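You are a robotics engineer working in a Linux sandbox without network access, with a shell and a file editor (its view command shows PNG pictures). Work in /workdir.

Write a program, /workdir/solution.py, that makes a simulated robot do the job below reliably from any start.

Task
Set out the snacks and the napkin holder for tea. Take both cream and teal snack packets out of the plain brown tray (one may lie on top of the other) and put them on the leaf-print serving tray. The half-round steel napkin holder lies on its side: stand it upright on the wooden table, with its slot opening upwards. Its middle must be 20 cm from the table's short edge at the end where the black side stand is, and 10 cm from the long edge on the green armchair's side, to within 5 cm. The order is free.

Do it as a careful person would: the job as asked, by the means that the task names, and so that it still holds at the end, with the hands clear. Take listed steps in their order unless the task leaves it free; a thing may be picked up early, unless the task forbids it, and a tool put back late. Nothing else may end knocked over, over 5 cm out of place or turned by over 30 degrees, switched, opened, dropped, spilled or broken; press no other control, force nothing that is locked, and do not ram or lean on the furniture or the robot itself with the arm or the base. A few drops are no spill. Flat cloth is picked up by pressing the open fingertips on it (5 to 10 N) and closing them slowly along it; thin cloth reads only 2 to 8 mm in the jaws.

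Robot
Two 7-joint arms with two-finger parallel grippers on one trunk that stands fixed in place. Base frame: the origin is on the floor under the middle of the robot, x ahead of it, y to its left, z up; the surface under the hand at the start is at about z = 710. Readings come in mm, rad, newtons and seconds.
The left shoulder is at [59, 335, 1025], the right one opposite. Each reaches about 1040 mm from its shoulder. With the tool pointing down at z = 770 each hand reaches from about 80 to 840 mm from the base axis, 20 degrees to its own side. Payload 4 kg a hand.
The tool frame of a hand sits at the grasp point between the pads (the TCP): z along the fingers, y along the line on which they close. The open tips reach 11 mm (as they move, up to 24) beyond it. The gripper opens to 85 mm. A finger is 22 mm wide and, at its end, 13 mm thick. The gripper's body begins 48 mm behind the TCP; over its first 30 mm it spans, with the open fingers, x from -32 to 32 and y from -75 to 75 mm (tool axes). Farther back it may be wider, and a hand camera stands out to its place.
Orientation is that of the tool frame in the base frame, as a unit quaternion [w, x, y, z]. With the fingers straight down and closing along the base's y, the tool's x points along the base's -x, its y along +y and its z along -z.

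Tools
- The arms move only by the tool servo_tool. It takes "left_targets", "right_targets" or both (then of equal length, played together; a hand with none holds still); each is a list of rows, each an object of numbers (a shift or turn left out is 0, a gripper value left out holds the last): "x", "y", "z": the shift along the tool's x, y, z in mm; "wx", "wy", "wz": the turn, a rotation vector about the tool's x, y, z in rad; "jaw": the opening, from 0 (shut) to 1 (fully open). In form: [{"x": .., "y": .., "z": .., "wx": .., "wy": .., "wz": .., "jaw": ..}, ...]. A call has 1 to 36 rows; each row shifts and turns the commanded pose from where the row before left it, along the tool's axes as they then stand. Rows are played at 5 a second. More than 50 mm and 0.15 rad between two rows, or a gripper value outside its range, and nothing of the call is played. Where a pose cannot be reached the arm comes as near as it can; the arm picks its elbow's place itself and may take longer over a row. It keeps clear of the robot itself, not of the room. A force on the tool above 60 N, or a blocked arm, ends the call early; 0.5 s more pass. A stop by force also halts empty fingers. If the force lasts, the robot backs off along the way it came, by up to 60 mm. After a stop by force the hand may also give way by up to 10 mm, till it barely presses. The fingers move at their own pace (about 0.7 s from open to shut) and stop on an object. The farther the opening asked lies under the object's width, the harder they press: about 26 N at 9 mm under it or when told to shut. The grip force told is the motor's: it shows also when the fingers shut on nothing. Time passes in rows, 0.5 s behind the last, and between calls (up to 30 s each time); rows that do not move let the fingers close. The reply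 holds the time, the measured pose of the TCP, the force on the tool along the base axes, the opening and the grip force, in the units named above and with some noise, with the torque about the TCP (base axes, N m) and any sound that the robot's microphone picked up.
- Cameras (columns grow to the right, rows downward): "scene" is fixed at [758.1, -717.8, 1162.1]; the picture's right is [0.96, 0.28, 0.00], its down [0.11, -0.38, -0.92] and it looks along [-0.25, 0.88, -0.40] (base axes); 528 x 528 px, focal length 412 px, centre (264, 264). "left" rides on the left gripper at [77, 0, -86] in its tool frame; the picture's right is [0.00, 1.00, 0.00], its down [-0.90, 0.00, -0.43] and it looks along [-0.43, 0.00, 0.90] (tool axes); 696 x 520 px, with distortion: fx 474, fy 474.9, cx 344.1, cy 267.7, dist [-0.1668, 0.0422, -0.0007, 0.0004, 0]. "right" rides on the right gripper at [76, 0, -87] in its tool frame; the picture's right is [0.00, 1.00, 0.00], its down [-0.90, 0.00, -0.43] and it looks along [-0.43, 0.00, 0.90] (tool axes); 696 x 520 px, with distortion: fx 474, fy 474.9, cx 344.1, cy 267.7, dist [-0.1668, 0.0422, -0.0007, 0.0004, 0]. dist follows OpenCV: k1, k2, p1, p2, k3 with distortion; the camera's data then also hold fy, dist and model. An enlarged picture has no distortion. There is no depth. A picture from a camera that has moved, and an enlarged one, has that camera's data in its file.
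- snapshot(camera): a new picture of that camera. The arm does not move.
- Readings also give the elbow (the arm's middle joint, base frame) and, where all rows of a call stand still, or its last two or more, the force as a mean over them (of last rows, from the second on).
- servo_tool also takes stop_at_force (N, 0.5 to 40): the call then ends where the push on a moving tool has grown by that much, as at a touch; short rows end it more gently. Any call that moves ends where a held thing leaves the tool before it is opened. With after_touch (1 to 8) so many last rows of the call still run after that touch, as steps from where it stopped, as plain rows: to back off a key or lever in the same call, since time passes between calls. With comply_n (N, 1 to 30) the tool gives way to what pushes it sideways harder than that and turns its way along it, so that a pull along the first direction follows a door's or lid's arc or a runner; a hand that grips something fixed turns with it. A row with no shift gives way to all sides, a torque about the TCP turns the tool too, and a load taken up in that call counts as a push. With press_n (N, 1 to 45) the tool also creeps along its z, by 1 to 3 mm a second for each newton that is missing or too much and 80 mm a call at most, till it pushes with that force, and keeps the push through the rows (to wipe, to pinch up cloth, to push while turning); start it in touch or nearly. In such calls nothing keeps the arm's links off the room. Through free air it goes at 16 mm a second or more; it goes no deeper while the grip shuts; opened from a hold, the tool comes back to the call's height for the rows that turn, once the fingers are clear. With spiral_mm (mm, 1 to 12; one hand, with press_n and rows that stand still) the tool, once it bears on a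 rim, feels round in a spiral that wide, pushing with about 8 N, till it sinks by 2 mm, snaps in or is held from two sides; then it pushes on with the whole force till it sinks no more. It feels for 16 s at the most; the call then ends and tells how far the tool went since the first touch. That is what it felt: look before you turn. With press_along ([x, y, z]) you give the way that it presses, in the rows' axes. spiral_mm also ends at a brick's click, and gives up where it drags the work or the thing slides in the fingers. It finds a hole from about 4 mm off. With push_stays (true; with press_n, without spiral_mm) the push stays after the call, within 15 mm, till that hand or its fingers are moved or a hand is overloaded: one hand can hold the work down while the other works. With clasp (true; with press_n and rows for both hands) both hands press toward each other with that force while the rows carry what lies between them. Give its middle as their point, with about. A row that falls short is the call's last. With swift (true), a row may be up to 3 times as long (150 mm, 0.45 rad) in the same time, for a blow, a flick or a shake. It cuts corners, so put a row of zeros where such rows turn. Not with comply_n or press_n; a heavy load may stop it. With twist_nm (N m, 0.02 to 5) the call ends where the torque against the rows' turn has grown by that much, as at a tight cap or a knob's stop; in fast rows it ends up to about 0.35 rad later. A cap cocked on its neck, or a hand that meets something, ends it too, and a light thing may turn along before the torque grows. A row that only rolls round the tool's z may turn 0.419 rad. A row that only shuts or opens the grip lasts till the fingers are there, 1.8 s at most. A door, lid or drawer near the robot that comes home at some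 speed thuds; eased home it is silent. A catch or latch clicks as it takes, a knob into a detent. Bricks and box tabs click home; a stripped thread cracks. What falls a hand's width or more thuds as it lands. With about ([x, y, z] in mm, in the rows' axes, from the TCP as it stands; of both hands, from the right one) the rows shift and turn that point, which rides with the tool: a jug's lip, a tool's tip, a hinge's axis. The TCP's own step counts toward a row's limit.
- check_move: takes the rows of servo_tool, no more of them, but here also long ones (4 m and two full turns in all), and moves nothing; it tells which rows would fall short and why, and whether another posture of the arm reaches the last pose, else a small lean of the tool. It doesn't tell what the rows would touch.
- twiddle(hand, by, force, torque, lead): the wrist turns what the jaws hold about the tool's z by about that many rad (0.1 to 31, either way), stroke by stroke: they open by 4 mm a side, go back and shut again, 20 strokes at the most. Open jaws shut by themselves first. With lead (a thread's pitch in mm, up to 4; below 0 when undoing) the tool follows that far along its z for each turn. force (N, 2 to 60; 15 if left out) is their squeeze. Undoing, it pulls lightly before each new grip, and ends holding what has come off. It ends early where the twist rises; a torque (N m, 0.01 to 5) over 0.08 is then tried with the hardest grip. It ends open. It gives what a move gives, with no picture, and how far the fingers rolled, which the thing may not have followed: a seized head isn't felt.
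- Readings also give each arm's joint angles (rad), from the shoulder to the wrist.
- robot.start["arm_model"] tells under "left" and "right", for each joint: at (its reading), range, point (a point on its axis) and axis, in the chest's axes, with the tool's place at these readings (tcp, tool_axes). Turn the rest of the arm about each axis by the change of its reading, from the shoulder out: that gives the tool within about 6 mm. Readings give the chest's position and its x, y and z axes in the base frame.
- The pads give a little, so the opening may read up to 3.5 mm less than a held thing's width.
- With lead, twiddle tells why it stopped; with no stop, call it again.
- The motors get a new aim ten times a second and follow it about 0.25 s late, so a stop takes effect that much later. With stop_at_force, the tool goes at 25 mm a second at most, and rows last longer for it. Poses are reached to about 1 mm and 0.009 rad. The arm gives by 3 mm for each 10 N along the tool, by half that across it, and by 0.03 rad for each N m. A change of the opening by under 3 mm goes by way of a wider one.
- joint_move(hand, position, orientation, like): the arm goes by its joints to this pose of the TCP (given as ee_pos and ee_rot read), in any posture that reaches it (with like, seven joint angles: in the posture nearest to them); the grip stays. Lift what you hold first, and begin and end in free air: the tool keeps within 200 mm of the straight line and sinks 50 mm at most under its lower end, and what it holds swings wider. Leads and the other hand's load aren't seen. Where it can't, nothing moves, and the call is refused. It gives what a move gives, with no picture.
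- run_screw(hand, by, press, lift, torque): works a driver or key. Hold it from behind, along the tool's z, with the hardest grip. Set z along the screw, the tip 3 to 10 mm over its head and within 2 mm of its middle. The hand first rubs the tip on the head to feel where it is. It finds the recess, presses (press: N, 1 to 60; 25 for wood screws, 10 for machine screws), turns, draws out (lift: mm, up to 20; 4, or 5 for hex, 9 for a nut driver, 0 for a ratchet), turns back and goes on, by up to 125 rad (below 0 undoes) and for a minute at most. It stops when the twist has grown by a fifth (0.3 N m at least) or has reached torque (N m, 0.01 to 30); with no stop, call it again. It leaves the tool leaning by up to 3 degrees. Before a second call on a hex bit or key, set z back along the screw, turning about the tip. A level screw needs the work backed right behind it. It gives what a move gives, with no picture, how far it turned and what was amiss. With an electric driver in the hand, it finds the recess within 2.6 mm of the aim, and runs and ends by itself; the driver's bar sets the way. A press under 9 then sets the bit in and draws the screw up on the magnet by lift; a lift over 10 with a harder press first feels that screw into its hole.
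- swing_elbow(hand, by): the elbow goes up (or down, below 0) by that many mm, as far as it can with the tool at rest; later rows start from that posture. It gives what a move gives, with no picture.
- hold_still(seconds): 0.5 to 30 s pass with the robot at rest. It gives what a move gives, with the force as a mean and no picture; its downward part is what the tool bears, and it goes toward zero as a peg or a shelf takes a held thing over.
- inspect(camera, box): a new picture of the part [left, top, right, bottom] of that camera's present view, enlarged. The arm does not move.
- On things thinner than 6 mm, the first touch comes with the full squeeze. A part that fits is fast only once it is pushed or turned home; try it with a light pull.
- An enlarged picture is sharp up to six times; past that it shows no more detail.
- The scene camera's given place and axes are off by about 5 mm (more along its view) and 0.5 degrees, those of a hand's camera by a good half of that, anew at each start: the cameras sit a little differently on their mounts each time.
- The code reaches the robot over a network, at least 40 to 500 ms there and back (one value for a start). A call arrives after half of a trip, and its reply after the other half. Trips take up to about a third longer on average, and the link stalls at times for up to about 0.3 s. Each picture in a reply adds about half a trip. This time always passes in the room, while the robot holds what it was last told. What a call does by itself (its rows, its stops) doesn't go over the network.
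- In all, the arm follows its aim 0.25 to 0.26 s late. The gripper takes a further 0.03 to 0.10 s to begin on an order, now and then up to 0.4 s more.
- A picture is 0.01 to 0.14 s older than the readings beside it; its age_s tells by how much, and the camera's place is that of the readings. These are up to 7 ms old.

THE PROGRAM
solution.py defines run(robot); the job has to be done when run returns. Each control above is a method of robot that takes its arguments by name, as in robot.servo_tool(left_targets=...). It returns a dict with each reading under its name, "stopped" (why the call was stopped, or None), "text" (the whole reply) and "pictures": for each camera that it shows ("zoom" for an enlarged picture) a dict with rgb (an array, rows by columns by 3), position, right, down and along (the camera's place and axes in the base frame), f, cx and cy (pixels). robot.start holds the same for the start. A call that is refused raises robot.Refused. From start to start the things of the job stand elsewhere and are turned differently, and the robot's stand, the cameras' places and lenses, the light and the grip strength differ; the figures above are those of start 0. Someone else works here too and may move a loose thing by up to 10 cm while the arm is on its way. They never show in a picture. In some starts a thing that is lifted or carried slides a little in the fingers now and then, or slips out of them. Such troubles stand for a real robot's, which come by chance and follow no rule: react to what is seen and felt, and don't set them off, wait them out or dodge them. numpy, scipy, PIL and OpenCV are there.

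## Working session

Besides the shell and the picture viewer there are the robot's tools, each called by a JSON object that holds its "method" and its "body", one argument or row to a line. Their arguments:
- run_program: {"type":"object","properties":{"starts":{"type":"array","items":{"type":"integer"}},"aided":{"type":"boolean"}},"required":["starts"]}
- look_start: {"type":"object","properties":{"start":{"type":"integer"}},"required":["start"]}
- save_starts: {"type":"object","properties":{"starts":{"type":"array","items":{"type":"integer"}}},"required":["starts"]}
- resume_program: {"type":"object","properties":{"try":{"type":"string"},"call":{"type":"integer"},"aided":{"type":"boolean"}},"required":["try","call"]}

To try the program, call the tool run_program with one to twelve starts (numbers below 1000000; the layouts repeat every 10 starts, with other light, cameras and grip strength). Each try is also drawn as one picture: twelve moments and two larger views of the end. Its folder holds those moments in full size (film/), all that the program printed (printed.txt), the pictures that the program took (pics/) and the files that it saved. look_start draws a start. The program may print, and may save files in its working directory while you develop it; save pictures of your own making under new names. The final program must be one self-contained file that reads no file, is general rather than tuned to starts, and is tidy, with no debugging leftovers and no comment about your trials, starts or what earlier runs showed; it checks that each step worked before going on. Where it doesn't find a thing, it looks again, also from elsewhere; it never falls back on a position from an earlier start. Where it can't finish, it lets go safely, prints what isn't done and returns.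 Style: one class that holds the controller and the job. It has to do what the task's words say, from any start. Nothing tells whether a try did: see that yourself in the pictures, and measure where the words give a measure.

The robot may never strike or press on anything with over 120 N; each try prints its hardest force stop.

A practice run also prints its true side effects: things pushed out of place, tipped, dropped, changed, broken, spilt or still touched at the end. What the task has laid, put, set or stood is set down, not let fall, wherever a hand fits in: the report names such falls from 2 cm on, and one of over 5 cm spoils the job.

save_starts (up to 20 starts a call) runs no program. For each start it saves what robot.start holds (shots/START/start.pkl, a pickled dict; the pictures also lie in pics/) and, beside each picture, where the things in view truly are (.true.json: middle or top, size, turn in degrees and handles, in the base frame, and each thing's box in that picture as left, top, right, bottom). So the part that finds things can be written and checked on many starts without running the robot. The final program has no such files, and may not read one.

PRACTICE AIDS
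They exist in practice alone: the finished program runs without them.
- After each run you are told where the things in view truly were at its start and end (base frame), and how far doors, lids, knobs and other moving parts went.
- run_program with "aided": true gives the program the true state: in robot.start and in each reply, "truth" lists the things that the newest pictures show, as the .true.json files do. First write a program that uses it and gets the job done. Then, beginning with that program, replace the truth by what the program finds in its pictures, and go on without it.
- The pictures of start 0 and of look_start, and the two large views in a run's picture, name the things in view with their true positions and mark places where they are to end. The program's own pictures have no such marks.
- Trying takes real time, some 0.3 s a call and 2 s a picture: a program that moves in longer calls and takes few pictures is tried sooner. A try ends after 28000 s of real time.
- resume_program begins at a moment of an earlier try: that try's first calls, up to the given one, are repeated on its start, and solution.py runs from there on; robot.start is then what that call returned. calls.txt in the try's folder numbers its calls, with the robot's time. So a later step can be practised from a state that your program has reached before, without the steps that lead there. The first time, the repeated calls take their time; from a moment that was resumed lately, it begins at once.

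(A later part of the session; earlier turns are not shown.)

```bash
cd /workdir && cat dev/main.py
```

```text
"""Set out the snack packets and the napkin holder for tea.

The napkin holder is picked up across its base and top by the left hand, passed to the right
hand, which takes it by its two faces, and stood at the place measured from the table's corner.
Each soft packet is pinched from above, carried low and laid on the leaf-print tray.
All places come from the hand cameras; lengths are in mm and angles in degrees.
"""
import cv2
import numpy as np
from scipy.spatial.transform import Rotation

UP = np.array([0.0, 0.0, 1.0])
TABLE = 710.0                       # height of the table top
SAFE = 880.0                        # an empty hand travels at least this high
OPEN = 85.0
SHOULDER = {"left": np.array([59.0, 335.0, 1025.0]), "right": np.array([59.0, -335.0, 1025.0])}
UPPER_ARM, FOREARM, HAND = 421.0, 314.0, 310.0
WRIST_REACH = 705.0
CAMERA, CAMERA_SLANT = np.array([77.0, 0.0, -86.0]), 25.5
HOLDER_HEIGHT, HOLDER_THICKNESS = 76.0, 23.0
PACKET_THICKNESS = 19.5

# Places to look down on; together they cover the side stand and the table within reach.
STAND_VIEW, MIDDLE_VIEW, FAR_VIEW = (620, 250), (420, -300), (800, -100)
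VIEWS = [STAND_VIEW, (560, -20), MIDDLE_VIEW, FAR_VIEW, (720, -440), (380, -580), (760, 220)]
WATCH_POST = np.array([520.0, -580.0, 1030.0])   # the right hand watches the tray from here
HANDOVER = np.array([690.0, -120.0, 790.0])


def rectangle(a, b, length, width, rounding=0.0):
    """Signed distance from a rectangle round the origin."""
    a, b = np.abs(a) - length / 2 + rounding, np.abs(b) - width / 2 + rounding
    outside = np.hypot(np.maximum(a, 0), np.maximum(b, 0))
    return outside + np.minimum(np.maximum(a, b), 0) - rounding


def tray_outline(a, b):
    return rectangle(a, b, 345, 195, 55)


# What things look like from above. A part is (colour, weight, signed distance from its outline).
# height: over the table; span: half the pattern's size; grain: mm per cell; need: least score.
SHAPES = {
    "corner": dict(height=0, span=280, grain=4, need=1.1, turns=range(-20, 21, 5), edged=True,
                   parts=[("wood", 1, lambda a, b: rectangle(a + 900, b + 900, 1800, 1800, 30))]),
    "tray": dict(height=15, span=215, grain=4, need=0.75, turns=range(0, 180, 5), edged=True,
                 parts=[("leaf", 1, tray_outline), ("wood", -0.5, tray_outline)]),
    "lying": dict(height=25, span=100, grain=2, need=0.85, turns=range(0, 360, 5), edged=True,
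                  parts=[("pale", 0.5, lambda a, b: np.maximum(np.hypot(a, b - 41) - 79, b - 38))]),
    "upright": dict(height=8, span=100, grain=2, need=0.82, turns=range(0, 180, 5), edged=True,
                    parts=[("wood", -0.5, lambda a, b: rectangle(a, b, 158, 23))]),
    "packet": dict(height=25, span=100, grain=2.5, need=0.6, turns=range(0, 360, 10), edged=False,
                   parts=[("teal", 1, lambda a, b: rectangle(a, b + 33, 128, 26)),
                          ("cream", 0.6, lambda a, b: rectangle(a, b - 15, 128, 70))]),
}


def wrap(angle, period=360):
    return (angle + period / 2) % period - period / 2


def direction(angle):
    return np.array([np.cos(np.radians(angle)), np.sin(np.radians(angle)), 0.0])


def bearing(vector):
    return np.degrees(np.arctan2(vector[1], vector[0]))


def at_height(point, z):
    return np.array([point[0], point[1], z], float)


def apart(one, other):
    return np.hypot(one[0] - other[0], one[1] - other[1])


def attitude(heading, lean=0.0, roll=0.0):
    """Fingers down, the camera's side towards heading, then leaning that way and rolled."""
    return Rotation.from_euler("ZXYX", [heading, 180, lean, roll], degrees=True).as_matrix()


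def tip_length(opening):
    """How far the fingertips reach beyond the TCP."""
    return 24 - 57.15 * (0.9947 - np.sqrt(1 - (opening / 114.3 - 0.1028) ** 2))


class TeaSetter:
    """The controller and the job. A step that goes wrong raises RuntimeError."""

    def __init__(self, robot):
        self.robot = robot
        self.state = robot.start
        self.corner = None          # the table's corner and the way of its short edge
        self.tray = None            # the leaf-print tray's middle and the way of its long side
        self.load = None            # the hand that holds something and a pose to put it back at
        self.holder_place = None    # where the holder was last seen, held or put
        self.lost_packet = None     # where a packet was last held, until it has been set down
        self.weak_pinches = 0

    # ------------------------------------------------------------------ moving

    def call(self, control, **arguments):
        try:
            reply = getattr(self.robot, control)(**arguments)
        except self.robot.Refused as refusal:
            raise RuntimeError(f"{control} was refused: {refusal}") from None
        if "left_ee_pos" in reply:
            self.state = reply
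        return reply

    def pose(self, hand):
        w, x, y, z = self.state[hand + "_ee_rot"]
        position = np.array(self.state[hand + "_ee_pos"], float)
        return position, Rotation.from_quat([x, y, z, w]).as_matrix()

    def follow(self, hand, way, touch=None):
        """Play a row for each (position, attitude, opening); True if a touch ended the move."""
        guard = {"stop_at_force": touch} if touch else {}
        for first in range(0, len(way), 36):
            rows, (p, R) = [], self.pose(hand)
            for q, Q, opening in way[first:first + 36]:
                change = [*(R.T @ (q - p)), *Rotation.from_matrix(R.T @ Q).as_rotvec()]
                rows.append(dict(zip(("x", "y", "z", "wx", "wy", "wz"), map(float, change))))
                if opening is not None:
                    rows[-1]["jaw"] = float(opening / OPEN)
                p, R = q, Q
            stopped = self.call("servo_tool", **{hand + "_targets": rows}, **guard)["stopped"]
            if stopped and touch and "as was asked" in stopped:
                return True
            if stopped:
                if "left the tool" in stopped:
                    self.load = None
                raise RuntimeError(stopped.split(";")[0])
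        return False

    @staticmethod
    def twist(hand, p, heading):
        """How far the wrist is rolled from the middle of its range."""
        return wrap(heading - bearing(p - SHOULDER[hand]))

    def unfold(self, hand, p, R):
        """An attitude as its swing from straight down and a heading within the wrist's range."""
        axis = np.cross(-UP, R[:, 2])
        size = np.linalg.norm(axis)
        swing = axis * np.arctan2(size, -R[2, 2]) / max(size, 1e-9)
        heading = bearing(Rotation.from_rotvec(-swing).apply(R[:, 0]))
        return swing, bearing(p - SHOULDER[hand]) + self.twist(hand, p, heading)

    def move(self, hand, p, R=None, opening=None, step=40, touch=None):
        """Go along a straight line; True if a touch ended the move."""
        start, now = self.pose(hand)
        swing, heading = self.unfold(hand, start, now)
        swing_end, heading_end = (swing, heading) if R is None else self.unfold(hand, p, R)
        turn = np.hypot(np.radians(heading_end - heading), np.linalg.norm(swing_end - swing))
        count = int(max(np.linalg.norm(p - start) / step, turn / 0.12)) + 1
        way = []
        for share in np.minimum(np.arange(1, count + 2) / count, 1):
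            tilt = Rotation.from_rotvec(swing + (swing_end - swing) * share).as_matrix()
            turned = attitude(heading + (heading_end - heading) * share)
            way.append((start + (p - start) * share, tilt @ turned, opening))
        touched = self.follow(hand, way, touch)
        if not touched and np.linalg.norm(self.pose(hand)[0] - p) > 12:
            raise RuntimeError(f"the {hand} hand fell short of its aim")
        return touched

    def grip(self, hand, *openings):
        """Move the fingers through these openings and tell the one reached."""
        self.follow(hand, [(*self.pose(hand), opening) for opening in openings])
        return self.state[hand + "_opening"]

    def back_off(self, hand, distance, opening=None):
        p, R = self.pose(hand)
        self.move(hand, p - distance * R[:, 2], opening=opening, step=20)

    def elbow_up(self, hand, p, R):
        """Joint angles near this pose with the elbow high, away from the wall and the table."""
        wrist = p - HAND * R[:, 2] - SHOULDER[hand]
        reach = min(np.linalg.norm(wrist), UPPER_ARM + FOREARM - 5)
        elbow = np.arccos((reach ** 2 - UPPER_ARM ** 2 - FOREARM ** 2) / (2 * UPPER_ARM * FOREARM))
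        shoulder = (np.arctan2(np.hypot(*wrist[:2]), wrist[2])
                    - np.arctan2(FOREARM * np.sin(elbow), UPPER_ARM + FOREARM * np.cos(elbow)))
        pitch = np.pi - np.arctan2(R[:, 2] @ direction(bearing(wrist)), -R[2, 2])
        roll = wrap(self.unfold(hand, p, R)[1] - bearing(wrist))
        swivel, roll = np.radians([bearing(wrist), roll]) * (-1 if hand == "left" else 1)
        return [float(q) for q in (swivel, shoulder, 0, elbow, 0, pitch - shoulder - elbow, roll)]

    def travel(self, hand, p, R):
        """Take an empty hand through the free air to a pose, and open it."""
        here, now = self.pose(hand)
        if np.linalg.norm(here - p) > 5 or Rotation.from_matrix(now.T @ R).magnitude() > 0.05:
            if here[2] < SAFE - 10:
                self.move(hand, at_height(here, SAFE))
            x, y, z, w = map(float, Rotation.from_matrix(R).as_quat())
            try:
                self.call("joint_move", hand=hand, position=p.tolist(), orientation=[w, x, y, z],
                          like=self.elbow_up(hand, p, R))
            except RuntimeError:
                self.move(hand, p, R)
        if np.linalg.norm(self.pose(hand)[0] - p) > 12:
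            raise RuntimeError(f"the {hand} hand did not get through")
        if self.state[hand + "_opening"] < OPEN - 3:
            self.grip(hand, OPEN)

    @staticmethod
    def nearer_hand(point):
        return min(SHOULDER, key=lambda hand: apart(SHOULDER[hand], point))

    def easy_heading(self, hand, p, heading, period=180):
        """Of the headings that are alike for a grasp, the one easiest on the wrist."""
        return bearing(p - SHOULDER[hand]) + wrap(self.twist(hand, p, heading), period)

    @staticmethod
    def lean_for(hand, p, heading):
        """The least lean with which the hand reaches p."""
        for lean in range(42):
            wrist = p - HAND * attitude(heading, lean)[:, 2]
            if np.linalg.norm(wrist - SHOULDER[hand]) <= WRIST_REACH:
                break
        return lean

    def view_pose(self, hand, spot):
        """The pose in which the hand's camera looks straight down, as near as it can over spot."""
        out = at_height(spot, 0) - at_height(SHOULDER[hand], 0)
        heading = bearing(out)
        camera = SHOULDER[hand] + direction(heading) * np.clip(np.linalg.norm(out), 330, 775)
        R = attitude(heading, CAMERA_SLANT)
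        return at_height(camera, TABLE + 490) - R @ CAMERA, R

    def park(self, hand):
        """The left hand waits over the side stand, the right one at its post, facing the tray."""
        if hand == "left":
            self.travel(hand, *self.view_pose(hand, STAND_VIEW))
            return
        target = at_height(self.tray[0] if self.tray else MIDDLE_VIEW, TABLE)
        slant = np.degrees(np.arctan2(apart(target, WATCH_POST) + 60, WATCH_POST[2] + 100 - TABLE))
        self.travel(hand, WATCH_POST, attitude(bearing(WATCH_POST - target), 22 - slant))

    def make_room(self, hand, place):
        """Park the other hand if it is in the way of this one's going to place."""
        other, side = ("right", 1) if hand == "left" else ("left", -1)
        p = self.pose(other)[0]
        if side * (place[1] - p[1]) < 300:
            self.park(other)

    def set_down(self, hand, p, R, openings, retreat=70):
        """Lower the load till it rests, at most to p, open through openings and draw back."""
        self.move(hand, p, R, step=4, touch=5)
        self.grip(hand, *openings)
        self.load = None
        self.back_off(hand, retreat)

    def let_go(self):
        """After a mishap: free the empty hands, and put a load back where it can rest."""
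        for hand in SHOULDER:
            if self.pose(hand)[0][2] < SAFE - 60 and not (self.load and self.load[0] == hand):
                self.grip(hand, min(self.state[hand + "_opening"] + 30, OPEN))
                self.back_off(hand, 110)
        if self.load:
            hand, p, R = self.load
            try:
                self.make_room(hand, p)
                self.move(hand, at_height(self.pose(hand)[0], p[2] + 70))
                self.move(hand, p + 70 * UP, R)
            except RuntimeError:
                p, R = at_height(self.pose(hand)[0], p[2]), None
            self.set_down(hand, p, R, [min(self.state[hand + "_opening"] + 35, OPEN)])

    # ------------------------------------------------------------------ seeing

    @staticmethod
    def project(picture, points):
        ray = points - picture["position"]
        depth = np.maximum(ray @ picture["along"], 1e-3)
        x, y = ray @ picture["right"] / depth, ray @ picture["down"] / depth
        k1, k2, p1, p2, k3 = picture.get("dist", np.zeros(5))
        r2 = np.minimum(x * x + y * y, 2.0)
        gain = 1 + r2 * (k1 + r2 * (k2 + r2 * k3))
        x, y = (x * gain + 2 * p1 * x * y + p2 * (r2 + 2 * x * x),
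                y * gain + 2 * p2 * x * y + p1 * (r2 + 2 * y * y))
        return (np.float32(picture["cx"] + picture["f"] * x),
                np.float32(picture["cy"] + picture.get("fy", picture["f"]) * y))

    def picture(self, hand):
        """A picture from the hand, with a mask of what its open fingers leave free."""
        picture = dict(self.call("snapshot", camera=hand)["pictures"][hand])
        picture["tool"] = p, R = self.pose(hand)
        picture["free"] = np.ones(picture["rgb"].shape[:2], np.uint8)
        for side in (-1, 1):
            finger = np.array([(x, side * y, z) for x in (-15, 15)
                               for y, z in ((39, 14), (56, 14), (36, -35), (85, -35))])
            outline = np.int32(np.column_stack(self.project(picture, p + finger @ R.T)))
            cv2.fillConvexPoly(picture["free"], cv2.convexHull(outline), 0)
        return picture

    def look(self, spot):
        """Look down on spot with the nearer hand."""
        hand = self.nearer_hand(spot)
        p, R = self.view_pose(hand, spot)
        self.make_room(hand, p)
        self.travel(hand, p, R)
        return self.picture(hand)

    def sample(self, picture, points, blur):
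        """The colours at these points of the room, and whether they are in view."""
        u, v = self.project(picture, points)
        image = np.float32(cv2.GaussianBlur(picture["rgb"], (0, 0), blur))
        return (cv2.remap(image, u, v, cv2.INTER_LINEAR, borderMode=cv2.BORDER_REPLICATE),
                cv2.remap(picture["free"], u, v, cv2.INTER_NEAREST))
< truncated lines 311-425 >
..., 120)])
        if not self.tray:
            self.tray = self.search("tray", [MIDDLE_VIEW] + VIEWS[1:])

    def table_point(self, from_long_edge, from_short_edge):
        corner, turn = self.corner
        return corner - from_long_edge * direction(turn) - from_short_edge * direction(turn + 90)

    def on_tray(self, point):
        """The point's place along and across the tray."""
        middle, turn = self.tray
        return (point - middle) @ direction(turn), (point - middle) @ direction(turn + 90)

    # ------------------------------------------------------------------ the napkin holder

    def holder_step(self):
        """True if the holder is seen to stand at its place; else take it a step further."""
        self.survey()
        goal = self.table_point(100, 200)
        upright, middle, turn = self.find_holder()
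        if upright and apart(middle, goal) < 35:
            return True
        try:
            if upright:
                self.take_standing(middle, turn)
                self.stand(goal)
            elif abs(self.twist("left", middle, turn)) < 160 and not self.lean_for("left", middle, turn):
                self.pass_over(middle, turn)
                self.stand(goal)
            else:
                self.bring_near(middle, turn)
        finally:
            if self.load:
                self.holder_place = self.load[1]
        return False

    def find_holder(self):
        """Whether the holder stands, its middle and its turn."""
        last = self.holder_place
        spots = [] if last is None else [last, last - [110, 60, 0]]
        for spot in spots + VIEWS:
            picture = self.look(spot)
            for found in self.find(picture, "lying"):
                return (False, *found)
            if last is not None and apart(picture["position"], last) < 200:
                for middle, turn in self.find(picture, "upright", last, 120):
                    if tray_outline(*self.on_tray(middle)) > 20:
                        return True, middle, turn
        raise RuntimeError("the napkin holder is nowhere to be seen")

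    def take_lying(self, hand, middle, turn, either_way=False):
        """Grip the lying holder across its base and top, and lift it; tell the hand's lean."""
        self.make_room(hand, middle)
        pictures = []
        for distance in (150, 70, 70, 70):
            heading = self.easy_heading(hand, middle, turn) if either_way else turn
            lean = self.lean_for(hand, middle, heading)
            R = attitude(heading, lean)
            go = self.move if pictures else self.travel
            go(hand, middle - distance * R[:, 2], R)
            pictures.append(self.picture(hand))
            aim, (middle, turn) = middle, self.refind(pictures[-1], "lying", middle)
            if len(pictures) > 1 and apart(aim, middle) < 8 and abs(wrap(turn - heading, 180)) < 5:
                break
        R = attitude(heading + wrap(turn - heading, 180), lean)
        tips = at_height(middle - self.camera_offset(pictures) * R[:, 1],
                         TABLE + 6 + 11 * np.sin(np.radians(lean)))
        p = tips - tip_length(HOLDER_HEIGHT) * R[:, 2]
        for _ in range(3):
            self.move(hand, p + 32 * UP, R, step=20)
            if not self.move(hand, p, R, step=4, touch=4) or self.pose(hand)[0][2] < p[2] + 8:
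                break
            # One finger came down on the holder; the torque tells which.
            p = p - 4 * np.sign(self.state[hand + "_moment"] @ R[:, 0]) * R[:, 1]
        else:
            raise RuntimeError("the fingers do not get down beside the napkin holder")
        if self.grip(hand, 76, 68, 60) < HOLDER_HEIGHT - 8:
            raise RuntimeError("the fingers missed the napkin holder")
        self.load = (hand, *self.pose(hand))
        self.carry(hand, at_height(p, TABLE + 85), step=15)
        return lean

    def carry(self, hand, p, R=None, step=35):
        """Move with the holder, minding where it is should it slip out."""
        width = self.state[hand + "_opening"]
        try:
            self.move(hand, p, R, step=step)
        finally:
            self.holder_place = self.pose(hand)[0]
        if self.state[hand + "_opening"] < width - 8:
            self.load = None
            raise RuntimeError("the napkin holder slipped out")

    @staticmethod
    def face_grip(middle, axes):
        """The right hand's pose on the holder's faces; axes: along its base, its up, across."""
        slant = np.sqrt(0.5)
        R = axes @ np.array([[slant, 0, slant], [slant, 0, -slant], [0, 1, 0]])
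        return middle + axes @ [-48, -3, 0], R

    def standing_grip(self, place, heading):
        along = direction(heading)
        axes = np.column_stack([along, UP, np.cross(along, UP)])
        return self.face_grip(at_height(place, TABLE + HOLDER_HEIGHT / 2), axes)

    def close_on_faces(self, p, R):
        self.move("right", p - 45 * R[:, 2], R, opening=52)
        if self.move("right", p, R, step=5, touch=5):
            raise RuntimeError("a finger met the napkin holder's edge")
        if not 16 < self.grip("right", 34, 21, 8) < 32:
            raise RuntimeError("the right hand did not get hold of the napkin holder")

    def pass_over(self, middle, turn):
        """The left hand picks the holder up and shows its faces to the right one."""
        axes = attitude(8, roll=-45)
        p, R = self.face_grip(HANDOVER, axes)
        ready = p - 220 * R[:, 2]
        self.make_room("right", ready)
        self.travel("right", ready, R)
        self.take_lying("left", middle, turn)
        here, now = self.pose("left")
        edge = self.table_point(0, 0)
        if here[1] > edge[1]:
            heading = (self.unfold("left", here, now)[1] + self.unfold("left", HANDOVER, axes)[1]) / 2
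            self.carry("left", np.array([here[0], edge[1], here[2]]), attitude(heading))
        self.carry("left", HANDOVER - 4 * axes[:, 2], axes)
        self.travel("right", ready, R)
        self.close_on_faces(p, R)
        self.grip("left", OPEN)
        self.load = ("right", *self.standing_grip(HANDOVER + [90, 0, 0], 15))
        self.back_off("left", 120)

    def take_standing(self, middle, turn):
        p, R = self.standing_grip(middle, self.easy_heading("right", middle, turn))
        self.make_room("right", p)
        self.travel("right", p - 190 * R[:, 2], R)
        middle, turn = self.refind(self.picture("right"), "upright", middle)
        p, R = self.standing_grip(middle, self.easy_heading("right", middle, turn))
        self.close_on_faces(p, R)
        self.load = ("right", p, R)
        self.carry("right", p + 30 * UP, step=10)

    def stand(self, goal):
        p, R = self.standing_grip(goal, bearing(goal - SHOULDER["right"]))
        self.carry("right", p + 28 * UP, R)
        self.holder_place = goal
        self.set_down("right", p - 8 * UP, R, [26, 34, 43, 52], retreat=130)

    def bring_near(self, middle, turn):
        """Lay the holder where the left hand can take it for the handover."""
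        along = direction(self.corner[1])
        places = [self.table_point(distance, 75) for distance in range(200, 560, 20)]
        free = [place for place in places if apart(place, SHOULDER["left"]) < WRIST_REACH - 10
                and min(tray_outline(*self.on_tray(place + end * along)) for end in (-70, 70)) > 50]
        place, heading = (free[0], self.corner[1]) if free else self.tray
        hand = self.nearer_hand(middle)
        self.make_room(hand, place)
        lean = self.take_lying(hand, middle, turn, either_way=True)
        R = attitude(self.easy_heading(hand, place, heading), lean)
        rest = at_height(place, self.load[1][2])
        self.carry(hand, at_height(place, self.pose(hand)[0][2]), R)
        self.set_down(hand, rest - 8 * UP, R, [OPEN])

    # ------------------------------------------------------------------ the snack packets

    def packet_step(self):
        """True if both packets are seen on the tray; else bring one there."""
        self.survey()
        self.park("left")
        self.park("right")
        picture = self.picture("right")
        self.tray = (self.find(picture, "tray", self.tray[0], 150)
                     or [self.search("tray", [self.tray[0]] + VIEWS[1:])])[0]
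        served = [middle for middle, _ in self.find(picture, "packet", self.tray[0], 150, most=2)
                  if self.is_served(middle)]
        if len(served) == 2:
            return True
        middle, turn = self.find_packet()
        self.serve(middle, turn, [other for other in served if apart(other, middle) > 50])
        return False

    def is_served(self, middle):
        along, across = self.on_tray(middle)
        fell = self.lost_packet is not None and apart(middle, self.lost_packet) < 70
        return abs(along) < 115 and abs(across) < 45 and not fell

    def find_packet(self):
        """A packet that is not yet in its place, first of all one that has slipped out."""
        for spot in ([] if self.lost_packet is None else [self.lost_packet]) + VIEWS:
            waiting = [found for found in self.find(self.look(spot), "packet", most=2)
                       if not self.is_served(found[0])]
            if waiting:
                return min(waiting, key=lambda found: apart(found[0], spot))
            self.lost_packet = None
        raise RuntimeError("no further snack packet is to be seen")

    def free_place(self, hand, served):
        """Where on the tray the next packet goes, and the hand's heading and lean there."""
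        middle, turn = self.tray
        along = direction(turn)
        if served:
            taken = (served[0] - middle) @ along
            offset = np.clip(taken - np.copysign(136, taken), -88, 88)
        else:
            offset = np.copysign(66, (middle - SHOULDER[hand]) @ along)
        place = at_height(middle + offset * along, TABLE + 36)
        heading = self.easy_heading(hand, place, turn, 90)
        return place, heading, self.lean_for(hand, place, heading)

    def measure_packet(self, hand, middle, turn, lean):
        """From two close pictures: the packet's middle, at the height of its top, and its turn."""
        for _ in range(3):
            heading = self.easy_heading(hand, middle, turn + 90)
            R = attitude(heading, max(lean, self.lean_for(hand, middle, heading)))
            self.travel(hand, middle - 165 * R[:, 2] - 35 * R[:, 1], R)
            first = self.picture(hand)
            middle, turn = self.refind(first, "packet", middle)
            self.move(hand, middle - 115 * R[:, 2] + 25 * R[:, 1])
            second = self.picture(hand)
            top = self.surface_height([first, second], middle)
            if top:
                return self.refind(second, "packet", middle, top)
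        raise RuntimeError("the snack packet's height cannot be made out")

    def pinch(self, hand, middle, turn, lean):
        """Press the open fingertips into the packet's top, gather a fold and lift it a little."""
        self.make_room(hand, middle)
        middle, turn = self.measure_packet(hand, middle, turn, lean)
        beneath = max(round((middle[2] - TABLE - 20) / PACKET_THICKNESS), 0)
        depth = max(beneath * PACKET_THICKNESS - 5 * self.weak_pinches, 0)
        heading = self.easy_heading(hand, middle, turn + 90)
        lean = max(lean, self.lean_for(hand, middle, heading))
        R = attitude(heading, lean)
        tips = at_height(middle, TABLE + 6 + depth + 6 * np.sin(np.radians(lean)))
        self.move(hand, at_height(tips, middle[2] + 22) - tip_length(OPEN) * R[:, 2], R, step=25)
        self.move(hand, tips - tip_length(OPEN) * R[:, 2], R, step=4, touch=6)
        tips = self.pose(hand)[0] + tip_length(OPEN) * R[:, 2]
        self.follow(hand, [(tips - tip_length(opening) * R[:, 2], R, opening)
                           for opening in np.linspace(78, 14, 10)])
        p = self.pose(hand)[0]
        self.load = (hand, p + 4 * UP, R)
        self.weak_pinches += 1
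        self.move(hand, p + 32 * UP, step=11)
        if self.state[hand + "_grasp_force"] < 0.7:
            self.set_down(hand, p + 4 * UP, R, [26, 43, 60])
            raise RuntimeError("the pinch on the snack packet is too weak")
        self.weak_pinches = 0
        return lean

    def serve(self, middle, turn, served):
        """Bring one packet to the tray, keeping it low."""
        hand = "left" if apart(middle, SHOULDER["left"]) < WRIST_REACH else self.nearer_hand(middle)
        place, _, lean = self.free_place(hand, served)
        self.make_room(hand, place)
        held_lean = self.pinch(hand, middle, turn, min(lean, 25))
        try:
            here = self.pose(hand)[0]
            over_table = self.table_point(0, 70)[1]
            if here[1] > over_table:
                self.move(hand, at_height(here, TABLE + 102), step=15)
                self.move(hand, np.array([here[0], over_table, TABLE + 102]), step=35)
            for _ in range(3):
                if hand == "left":
                    self.tray = (self.find(self.picture("right"), "tray", self.tray[0], 130)
                                 or [self.tray])[0]
                place, heading, lean = self.free_place(hand, served)
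                R = attitude(heading, max(lean, held_lean))
                p = at_height(place, TABLE + 12 + 0.2 * lean) - tip_length(14) * R[:, 2]
                if apart(self.pose(hand)[0], p) < 12:
                    break
                self.move(hand, p + 45 * UP, R, step=35)
        finally:
            self.lost_packet = self.pose(hand)[0]
        self.set_down(hand, p, R, [26, 43, 60])
        self.lost_packet = None

    # ------------------------------------------------------------------ the job

    def persist(self, step, tries):
        """Repeat a step until it sees its part done, clearing up after each mishap."""
        for _ in range(tries):
            try:
                if step():
                    return True
            except RuntimeError as mishap:
                print("Trying again:", mishap)
                self.tidy(self.let_go)
        return False

    @staticmethod
    def tidy(action, *arguments):
        try:
            action(*arguments)
        except RuntimeError as mishap:
            print("Could not clear up:", mishap)

    def work(self):
        self.persist(self.holder_step, 8)
        served = self.persist(self.packet_step, 12)
        stood = self.persist(self.holder_step, 4)
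        for hand in SHOULDER:
            if self.pose(hand)[0][2] < SAFE:
                self.tidy(self.park, hand)
        if not served:
            print("Not done: the two snack packets are not both seen on the leaf-print tray.")
        if not stood:
            print("Not done: the napkin holder is not seen standing at its place.")
        if served and stood:
            print("Done: both packets are on the tray and the napkin holder stands at its place.")


def run(robot):
    TeaSetter(robot).work()
```

```bash
cd /workdir && cat dev/trace.py && cat dev/lib.py && ls dev runs
```

```text
# ---- development harness
import os, re, pickle, time
START = int((re.findall(r'start(\d+)', os.getcwd()) or [0])[0])
np.set_printoptions(precision=0, suppress=True, linewidth=200)
class Traced(TeaSetter):
    def log(s, *a):
        print(f"{s.state['t']:6.1f}", *a, file=open('log.txt', 'a'))
    def call(s, control, **kw):
        r = super().call(control, **kw); L = s.state
        h = kw.get('hand') or kw.get('camera') or ('left' if 'left_targets' in kw else 'right')
        if control != 'snapshot':
            import inspect
            who = '<'.join(f.function for f in inspect.stack(0)[1:5] if f.function not in ('follow', 'call'))
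            s.log(h[0], who, s.pose(h)[0], 'F', L[h+'_force'], 'M%.2f' % np.linalg.norm(L[h+'_moment']), 'o', L[h+'_opening'], 'g', L[h+'_grasp_force'], 'el', np.array(L[h+'_elbow']), (r['stopped'] or '')[15:70])
        elif r.get('truth'):
            s.log('   truth', [(t['name'][:6], t['centre'], t.get('yaw'), t.get('tilt')) for t in r['truth'] if t['name'][:4] in ('snac', 'napk', 'leaf')])
        return r
    def picture(s, hand):
        p = super().picture(hand); s.np = getattr(s, 'np', 0) + 1; p['n'] = s.np
        pickle.dump(p, open(f'x{s.np:02d}.pkl', 'wb')); cv2.imwrite(f'x{s.np:02d}.png', p['rgb'][..., ::-1]); return p
    def scan(s, *a):
        r = super().scan(*a); s.sc.append(float(r[0].max())); return r
    def find(s, picture, name, *a, **k):
        s.sc = []; r = super().find(picture, name, *a, **k)
        s.log('   find', picture['n'], name, [round(x, 2) for x in s.sc], [(m.round().tolist(), float(t)) for m, t in r]); return r
    def surface_height(s, *a):
        r = super().surface_height(*a); s.log('   top', r); return r
    def camera_offset(s, *a):
        r = super().camera_offset(*a); s.log('   offset', r); return r
    def let_go(s):
        s.log('LET GO'); return super().let_go()
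def run(robot):
    Traced(robot).work()
import numpy as np, cv2, pickle
from scipy.spatial.transform import Rotation as Rot
np.set_printoptions(precision=1, suppress=True, linewidth=160)
A=lambda *a: np.array(a,float)
def unit(v): v=np.asarray(v,float); return v/np.linalg.norm(v)
def q2R(q): return Rot.from_quat([q[1],q[2],q[3],q[0]]).as_matrix()
def R2q(R): x,y,z,w=Rot.from_matrix(R).as_quat(); return [float(w),float(x),float(y),float(z)]
def rot(ax,deg): return Rot.from_rotvec(unit(ax)*np.radians(deg)).as_matrix()
DOWN=np.diag([-1.,1,-1])
def frame(z,y):
    z=unit(z); y=unit(np.asarray(y,float)-z*np.dot(y,z)); return np.column_stack([np.cross(y,z),y,z])
def down(yaw=0): return rot([0,0,1],yaw)@DOWN
class B:
    def __init__(s,robot):
        s.r=robot; s.last=robot.start; s.n=0; s.truth=robot.start.get('truth')
    def upd(s,rep):
        if 'left_ee_pos' in rep: s.last=rep
        if rep.get('truth'): s.truth=rep['truth']
        return rep
    def pose(s,h): return np.array(s.last[h+'_ee_pos'],float),q2R(s.last[h+'_ee_rot'])
    def force(s,h): return np.array(s.last[h+'_force'],float)
    def path(s,h,way,step=40,turn=0.13,n=None):
        p,R=s.pose(h); rows=[]
        for w in way:
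            q=p if w[0] is None else np.asarray(w[0],float); Q=R if len(w)<2 or w[1] is None else w[1]
            rv=Rot.from_matrix(R.T@Q).as_rotvec()
            k=n or max(1,int(np.ceil(np.linalg.norm(q-p)/step)),int(np.ceil(np.linalg.norm(rv)/turn)))
            for i in range(k):
                Ri=R@Rot.from_rotvec(rv*i/k).as_matrix(); d=Ri.T@(q-p)/k
                row=dict(zip(('x','y','z','wx','wy','wz'),map(float,[*d,*(rv/k)])))
                if len(w)>2 and w[2] is not None: row['jaw']=float(w[2])
                rows.append(row)
            p,R=q,Q
        return rows
    def play(s,h,rows,**kw):
        for i in range(0,len(rows),36):
            rep=s.upd(s.r.servo_tool(**{h+'_targets':rows[i:i+36]},**kw))
            if rep['stopped']: print('STOP',rep['stopped']); break
        return rep
    def go(s,h,p=None,R=None,jaw=None,step=40,turn=0.13,**kw):
        rep=s.play(h,s.path(h,[(p,R,jaw)],step,turn),**kw); s.say(h,p,R); return rep
    def via(s,h,way,step=40,turn=0.13,**kw):
        rep=s.play(h,s.path(h,way,step,turn),**kw); s.say(h,way[-1][0],way[-1][1] if len(way[-1])>1 else None); return rep
    def jaw(s,h,j,n=1):
        rep=s.play(h,[{'jaw':float(j)}]*n); s.say(h); return rep
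    def say(s,h,p=None,R=None):
        q,Q=s.pose(h); L=s.last
        e='' if p is None else f'err {q-np.asarray(p)}'
        if R is not None: e+=f' rot {np.degrees(Rot.from_matrix(R.T@Q).magnitude()):.1f}'
        print(f"t{L['t']} {h} {q} {e} F{L[h+'_force']} M{L[h+'_moment']} op {L[h+'_opening']} g {L[h+'_grasp_force']} el {L[h+'_elbow']}")
    def snap(s,c,name=None):
        rep=s.upd(s.r.snapshot(camera=c)); p=rep['pictures'][c]; s.save(p,name or c); return p
    def zoom(s,c,box,name=None):
        rep=s.upd(s.r.inspect(camera=c,box=[int(b) for b in box])); p=rep['pictures']['zoom']; s.save(p,name or 'z'+c); return p
    def save(s,p,name):
        s.n+=1; cv2.imwrite(f'x{s.n:02d}_{name}.png',p['rgb'][:,:,::-1]); pickle.dump(p,open(f'x{s.n:02d}_{name}.pkl','wb'))
    def things(s,*names):
        for t in s.truth or []:
            if not names or any(n in t['name'] for n in names): print('   T',t['name'],t.get('centre'),t.get('yaw'),t.get('tilt'),t.get('foot_top_z'))
    def lookat(s,h,target,dist,R):
        cam=A(77,0,-86); al=unit([-0.43,0,0.9])
        return np.asarray(target,float)-R@(cam+al*dist)
def tip(op):
    a0=np.radians(-5.9); return 24-57.15*(np.cos(a0)-np.sqrt(1-(np.sin(a0)+op/114.3)**2))
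def proj(p,P):
    d=np.asarray(P,float)-p['position']; return A(p['cx']+p['f']*(d@p['right'])/(d@p['along']),p['cy']+p['f']*(d@p['down'])/(d@p['along']))
def zoomat(b,P,r=55,name=None):
    u,v=proj(b.r.start['pictures']['scene'],P); u=np.clip(u,r,527-r); v=np.clip(v,r,527-r)
    return b.zoom('scene',[u-r,v-r*.75,u+r,v+r*.75],name)
def att(yaw,tilt=0,az=0):
    return rot([-np.sin(np.radians(az)),np.cos(np.radians(az)),0],-tilt)@down(yaw)
def split(R,h):
    z=R[:,2]; ax=np.cross([0,0,-1],z); n=np.linalg.norm(ax)
    sw=ax/n*np.arctan2(n,-z[2]) if n>1e-9 else np.zeros(3)
    Y=Rot.from_rotvec(-sw).as_matrix()@R
    yaw=np.degrees(np.arctan2(-Y[0,1],Y[1,1])); mid=120 if h=='left' else -150
    return sw,(yaw-mid+180)%360-180+mid
def sweep(b,h,p,R,jaw=None):
    p0,R0=b.pose(h); s0,y0=split(R0,h); s1,y1=split(R,h); p=np.asarray(p,float)
    n=int(max(1,np.ceil(np.hypot(np.radians(y1-y0),np.linalg.norm(s1-s0))/0.13),np.ceil(np.linalg.norm(p-p0)/40)))
    return [(p0+(p-p0)*t,Rot.from_rotvec(s0+(s1-s0)*t).as_matrix()@down(y0+(y1-y0)*t),jaw) for t in np.arange(1,n+1)/n]
def fly(b,h,p,R,jaw=None):
    rep=b.via(h,sweep(b,h,p,R,jaw),step=49,turn=0.149); print('    q',b.last[h+'_joint angles'])
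    assert np.linalg.norm(b.pose(h)[0]-p)<15, rep['text']
import os,re
START=int((re.findall(r'start(\d+)',os.getcwd()) or [0])[0])
SH={'left':A(59,335,1025),'right':A(59,-335,1025)}
def wrap(a): return (a+180)%360-180
def posture(h,p,R):
    w=np.asarray(p)-310*R[:,2]-SH[h]; az=np.arctan2(w[1],w[0]); d=min(np.linalg.norm(w),730)
    j4=np.arccos((d*d-421**2-314**2)/(2*421*314)); j2=np.arctan2(np.hypot(*w[:2]),w[2])-np.arctan2(314*np.sin(j4),421+314*np.cos(j4))
    pitch=np.pi-np.arctan2(R[:2,2]@[np.cos(az),np.sin(az)],-R[2,2]); sg=-1 if h=='left' else 1
    tw=np.radians(wrap(split(R,h)[1]-np.degrees(az)-180))
    return [float(v) for v in (sg*az,j2,0,j4,0,pitch-j2-j4,sg*tw)]
def jmove(b,h,p,R):
    like=posture(h,p,R); t=b.last['t']
    b.upd(b.r.joint_move(hand=h,position=[float(v) for v in p],orientation=R2q(R),like=like))
    return like
dev:
e1.py
e10.py
e2.py
e3.py
e4.py
e5.py
e6.py
e7.py
e8.py
e9.py
ex.py
kin.py
last.sh
lib.py
m.py
m0.png
m2.png
m4.png
m6.png
m8.png
main.py
mk.sh
mont.py
t1.py
t2.py
tr.py
trace.py
v.png
vis.py

runs:
002_start0
003_start0
004_start0
005_start0
006_start0
007_start3
007_start5
008_start3
008_start5
009_start10
009_start11
009_start12
009_start14
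009_start16
009_start3
010_start24
010_start25
010_start26
010_start27
010_start28
010_start29
010_start30
010_start31
010_start32
010_start33
010_start34
010_start35
011_start36
011_start37
011_start38
011_start39
011_start40
011_start41
011_start42
011_start43
011_start44
011_start45
011_start46
011_start47
012_start48
012_start49
012_start50
012_start51
012_start52
012_start53
012_start54
012_start55
012_start56
012_start57
012_start58
012_start59
```

```bash
cd /workdir && sed -n 300,432p dev/main.py
```

```text
        self.make_room(hand, p)
        self.travel(hand, p, R)
        return self.picture(hand)

    def sample(self, picture, points, blur):
        """The colours at these points of the room, and whether they are in view."""
        u, v = self.project(picture, points)
        image = np.float32(cv2.GaussianBlur(picture["rgb"], (0, 0), blur))
        return (cv2.remap(image, u, v, cv2.INTER_LINEAR, borderMode=cv2.BORDER_REPLICATE),
                cv2.remap(picture["free"], u, v, cv2.INTER_NEAREST))

    def plan(self, picture, centre, cells, grain):
        """The picture as a map of the level plane round centre; columns are x and rows y."""
        x, y = np.meshgrid(*[np.arange(-cells, cells + 1) * grain] * 2)
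        blur = 0.4 * grain * picture["f"] / np.linalg.norm(picture["position"] - centre)
        return self.sample(picture, centre + np.dstack([x, y, 0 * x]), max(blur, 0.7))

    def layers(self, picture, centre, cells, grain):
        """Maps of the colours that matter and of the way edges run; zero where nothing is seen."""
        image, seen = self.plan(picture, centre, cells, grain)
        tone = np.log(image + 4)
        red, blue, light = tone[..., 0] - tone[..., 1], tone[..., 2] - tone[..., 1], image[..., 1]
        teal = (red < -0.55) & (blue > -0.3) & (light > 40)
        gap = np.ones((int(14 / grain) | 1,) * 2, np.uint8)
        masks = {
            "wood": (red > 0.22) & (red - blue > 0.8),
            "pale": (np.abs(red) < 0.2) & (light > 45),
            "cream": (red > -0.5) & (red < 0.2) & (light > 75),
            "teal": cv2.morphologyEx(np.uint8(teal), cv2.MORPH_CLOSE, gap),
            "leaf": cv2.morphologyEx(np.uint8((red < -0.15) & (light < 90) & ~teal),
                                     cv2.MORPH_CLOSE, gap),
        }
        layers = {name: (mask - 0.5) * seen for name, mask in masks.items()}
        gx, gy = (cv2.Sobel(np.log(image + 15), cv2.CV_32F, *way) / 8 for way in ((1, 0), (0, 1)))
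        weight = cv2.erode(seen, None) / ((gx * gx + gy * gy).sum(2) + 0.004)
        layers["cos"] = (gx * gx - gy * gy).sum(2) * weight
        layers["sin"] = (2 * gx * gy).sum(2) * weight
        return {name: np.float32(layer) for name, layer in layers.items()}

    def scan(self, picture, shape, centre, radius, grain, turns):
        """The shape's best score and turn at each place of a grid round centre."""
        cells, steps = int(shape["span"] / grain), int(radius / grain)
        layers = self.layers(picture, centre, cells + steps, grain)
        x, y = np.meshgrid(*[np.arange(-cells, cells + 1) * grain] * 2)
        best, best_turn = np.zeros((2, 2 * steps + 1, 2 * steps + 1))
        for turn in turns:
            c, s, _ = direction(turn)
            patterns = []
            for colour, weight, outline in shape["parts"]:
                distance = outline(c * x + s * y, c * y - s * x)
                inside = np.clip(0.5 - distance / grain, 0, 1) * (distance > -100)
                around = np.clip(0.5 + distance / grain, 0, 1) * (distance < 12)
                patterns.append((colour, weight * (inside / inside.sum() - around / around.sum())))
            if shape["edged"]:
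                gy, gx = np.gradient(distance, grain)
                line = np.exp(-0.5 * (distance / grain) ** 2)
                line /= line.sum()
                patterns += [("cos", line * (gx * gx - gy * gy)), ("sin", line * 2 * gx * gy)]
            score = sum(cv2.matchTemplate(layers[name], np.float32(pattern), cv2.TM_CCORR)
                        for name, pattern in patterns)
            best_turn[score > best] = turn
            best = np.maximum(best, score)
        x, y = np.meshgrid(*[np.arange(-steps, steps + 1) * grain] * 2)
        return best.ravel(), best_turn.ravel(), centre + np.c_[x.ravel(), y.ravel(), 0 * x.ravel()]

    def find(self, picture, name, near=None, radius=340, z=None, most=1):
        """The (middle, turn) of things of that shape in the picture, the best first."""
        shape = SHAPES[name]
        grain = shape["grain"]
        centre = at_height(picture["position"] if near is None else near,
                           z or TABLE + shape["height"])
        score, turns, places = self.scan(picture, shape, centre, radius, grain, shape["turns"])
        found = []
        while len(found) < most and score.max() >= shape["need"]:
            place, turn = places[score.argmax()], turns[score.argmax()]
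            score[apart(places.T, place) < 85] = 0
            fine, fine_turns, fine_places = self.scan(picture, shape, place, 3 * grain, grain / 2.5,
                                                      turn + np.arange(-4, 5))
            found.append((fine_places[fine.argmax()], fine_turns[fine.argmax()]))
        return found

    def refind(self, picture, name, near, z=None):
        found = self.find(picture, name, near, 120, z)
        if not found:
            raise RuntimeError("the thing to be picked up is no longer where it was seen")
        return found[0]

    def search(self, name, spots):
        """Look at one spot after the other until the shape is seen."""
        for spot in spots:
            for found in self.find(self.look(spot), name):
                return found
        raise RuntimeError(f"the {name} is nowhere to be seen")

    def surface_height(self, pictures, place):
        """The height at which two pictures agree round place, or None."""
        matches = [(0.5, None)]
        for z in np.arange(TABLE, TABLE + 80, 2):
            (one, seen), (two, seen_too) = (self.plan(picture, at_height(place, z), 28, 1.3)
                                            for picture in pictures)
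            both = (seen & seen_too) > 0
            if both.mean() > 0.3:
                tones = (np.log(image[..., 0] + 10) for image in (one, two))
                detail = [(tone - cv2.GaussianBlur(tone, (0, 0), 4))[both] for tone in tones]
                matches.append((np.corrcoef(detail)[0, 1], z))
        return max(matches, key=lambda match: match[0])[1]

    def camera_offset(self, pictures):
        """How far to the tool's y side things seem to be, going by the two open fingertips."""
        y, z = np.meshgrid(np.arange(-70, 70.1, 0.25), np.arange(-20, 20, 0.25))
        edges = 1.0
        for picture in pictures:
            p, R = picture["tool"]
            image, _ = self.sample(picture, p + np.dstack([0 * y + 11, y, z]) @ R.T, 1.2)
            slope = np.abs(np.gradient(np.log(image + 10), axis=1)).sum(2)
            edges = np.minimum(edges, slope / (slope + 0.1))
        one = np.pad(edges[:, :180], ((0, 0), (80, 80)), mode="mean")
        mirrored = edges[:, ::-1][:, :180]
        score = cv2.matchTemplate(np.float32(one), np.float32(mirrored), cv2.TM_CCOEFF_NORMED)
        return (score.argmax() - 80) / 8

    def survey(self):
        """Find the table's corner between the side stand and the armchair, and the tray."""
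        if not self.corner:
            self.corner = self.search("corner", [FAR_VIEW, (780, -20), (700, -200), (760, 120)])
        if not self.tray:
            self.tray = self.search("tray", [MIDDLE_VIEW] + VIEWS[1:])

    def table_point(self, from_long_edge, from_short_edge):
        corner, turn = self.corner
        return corner - from_long_edge * direction(turn) - from_short_edge * direction(turn + 90)

    def on_tray(self, point):
```

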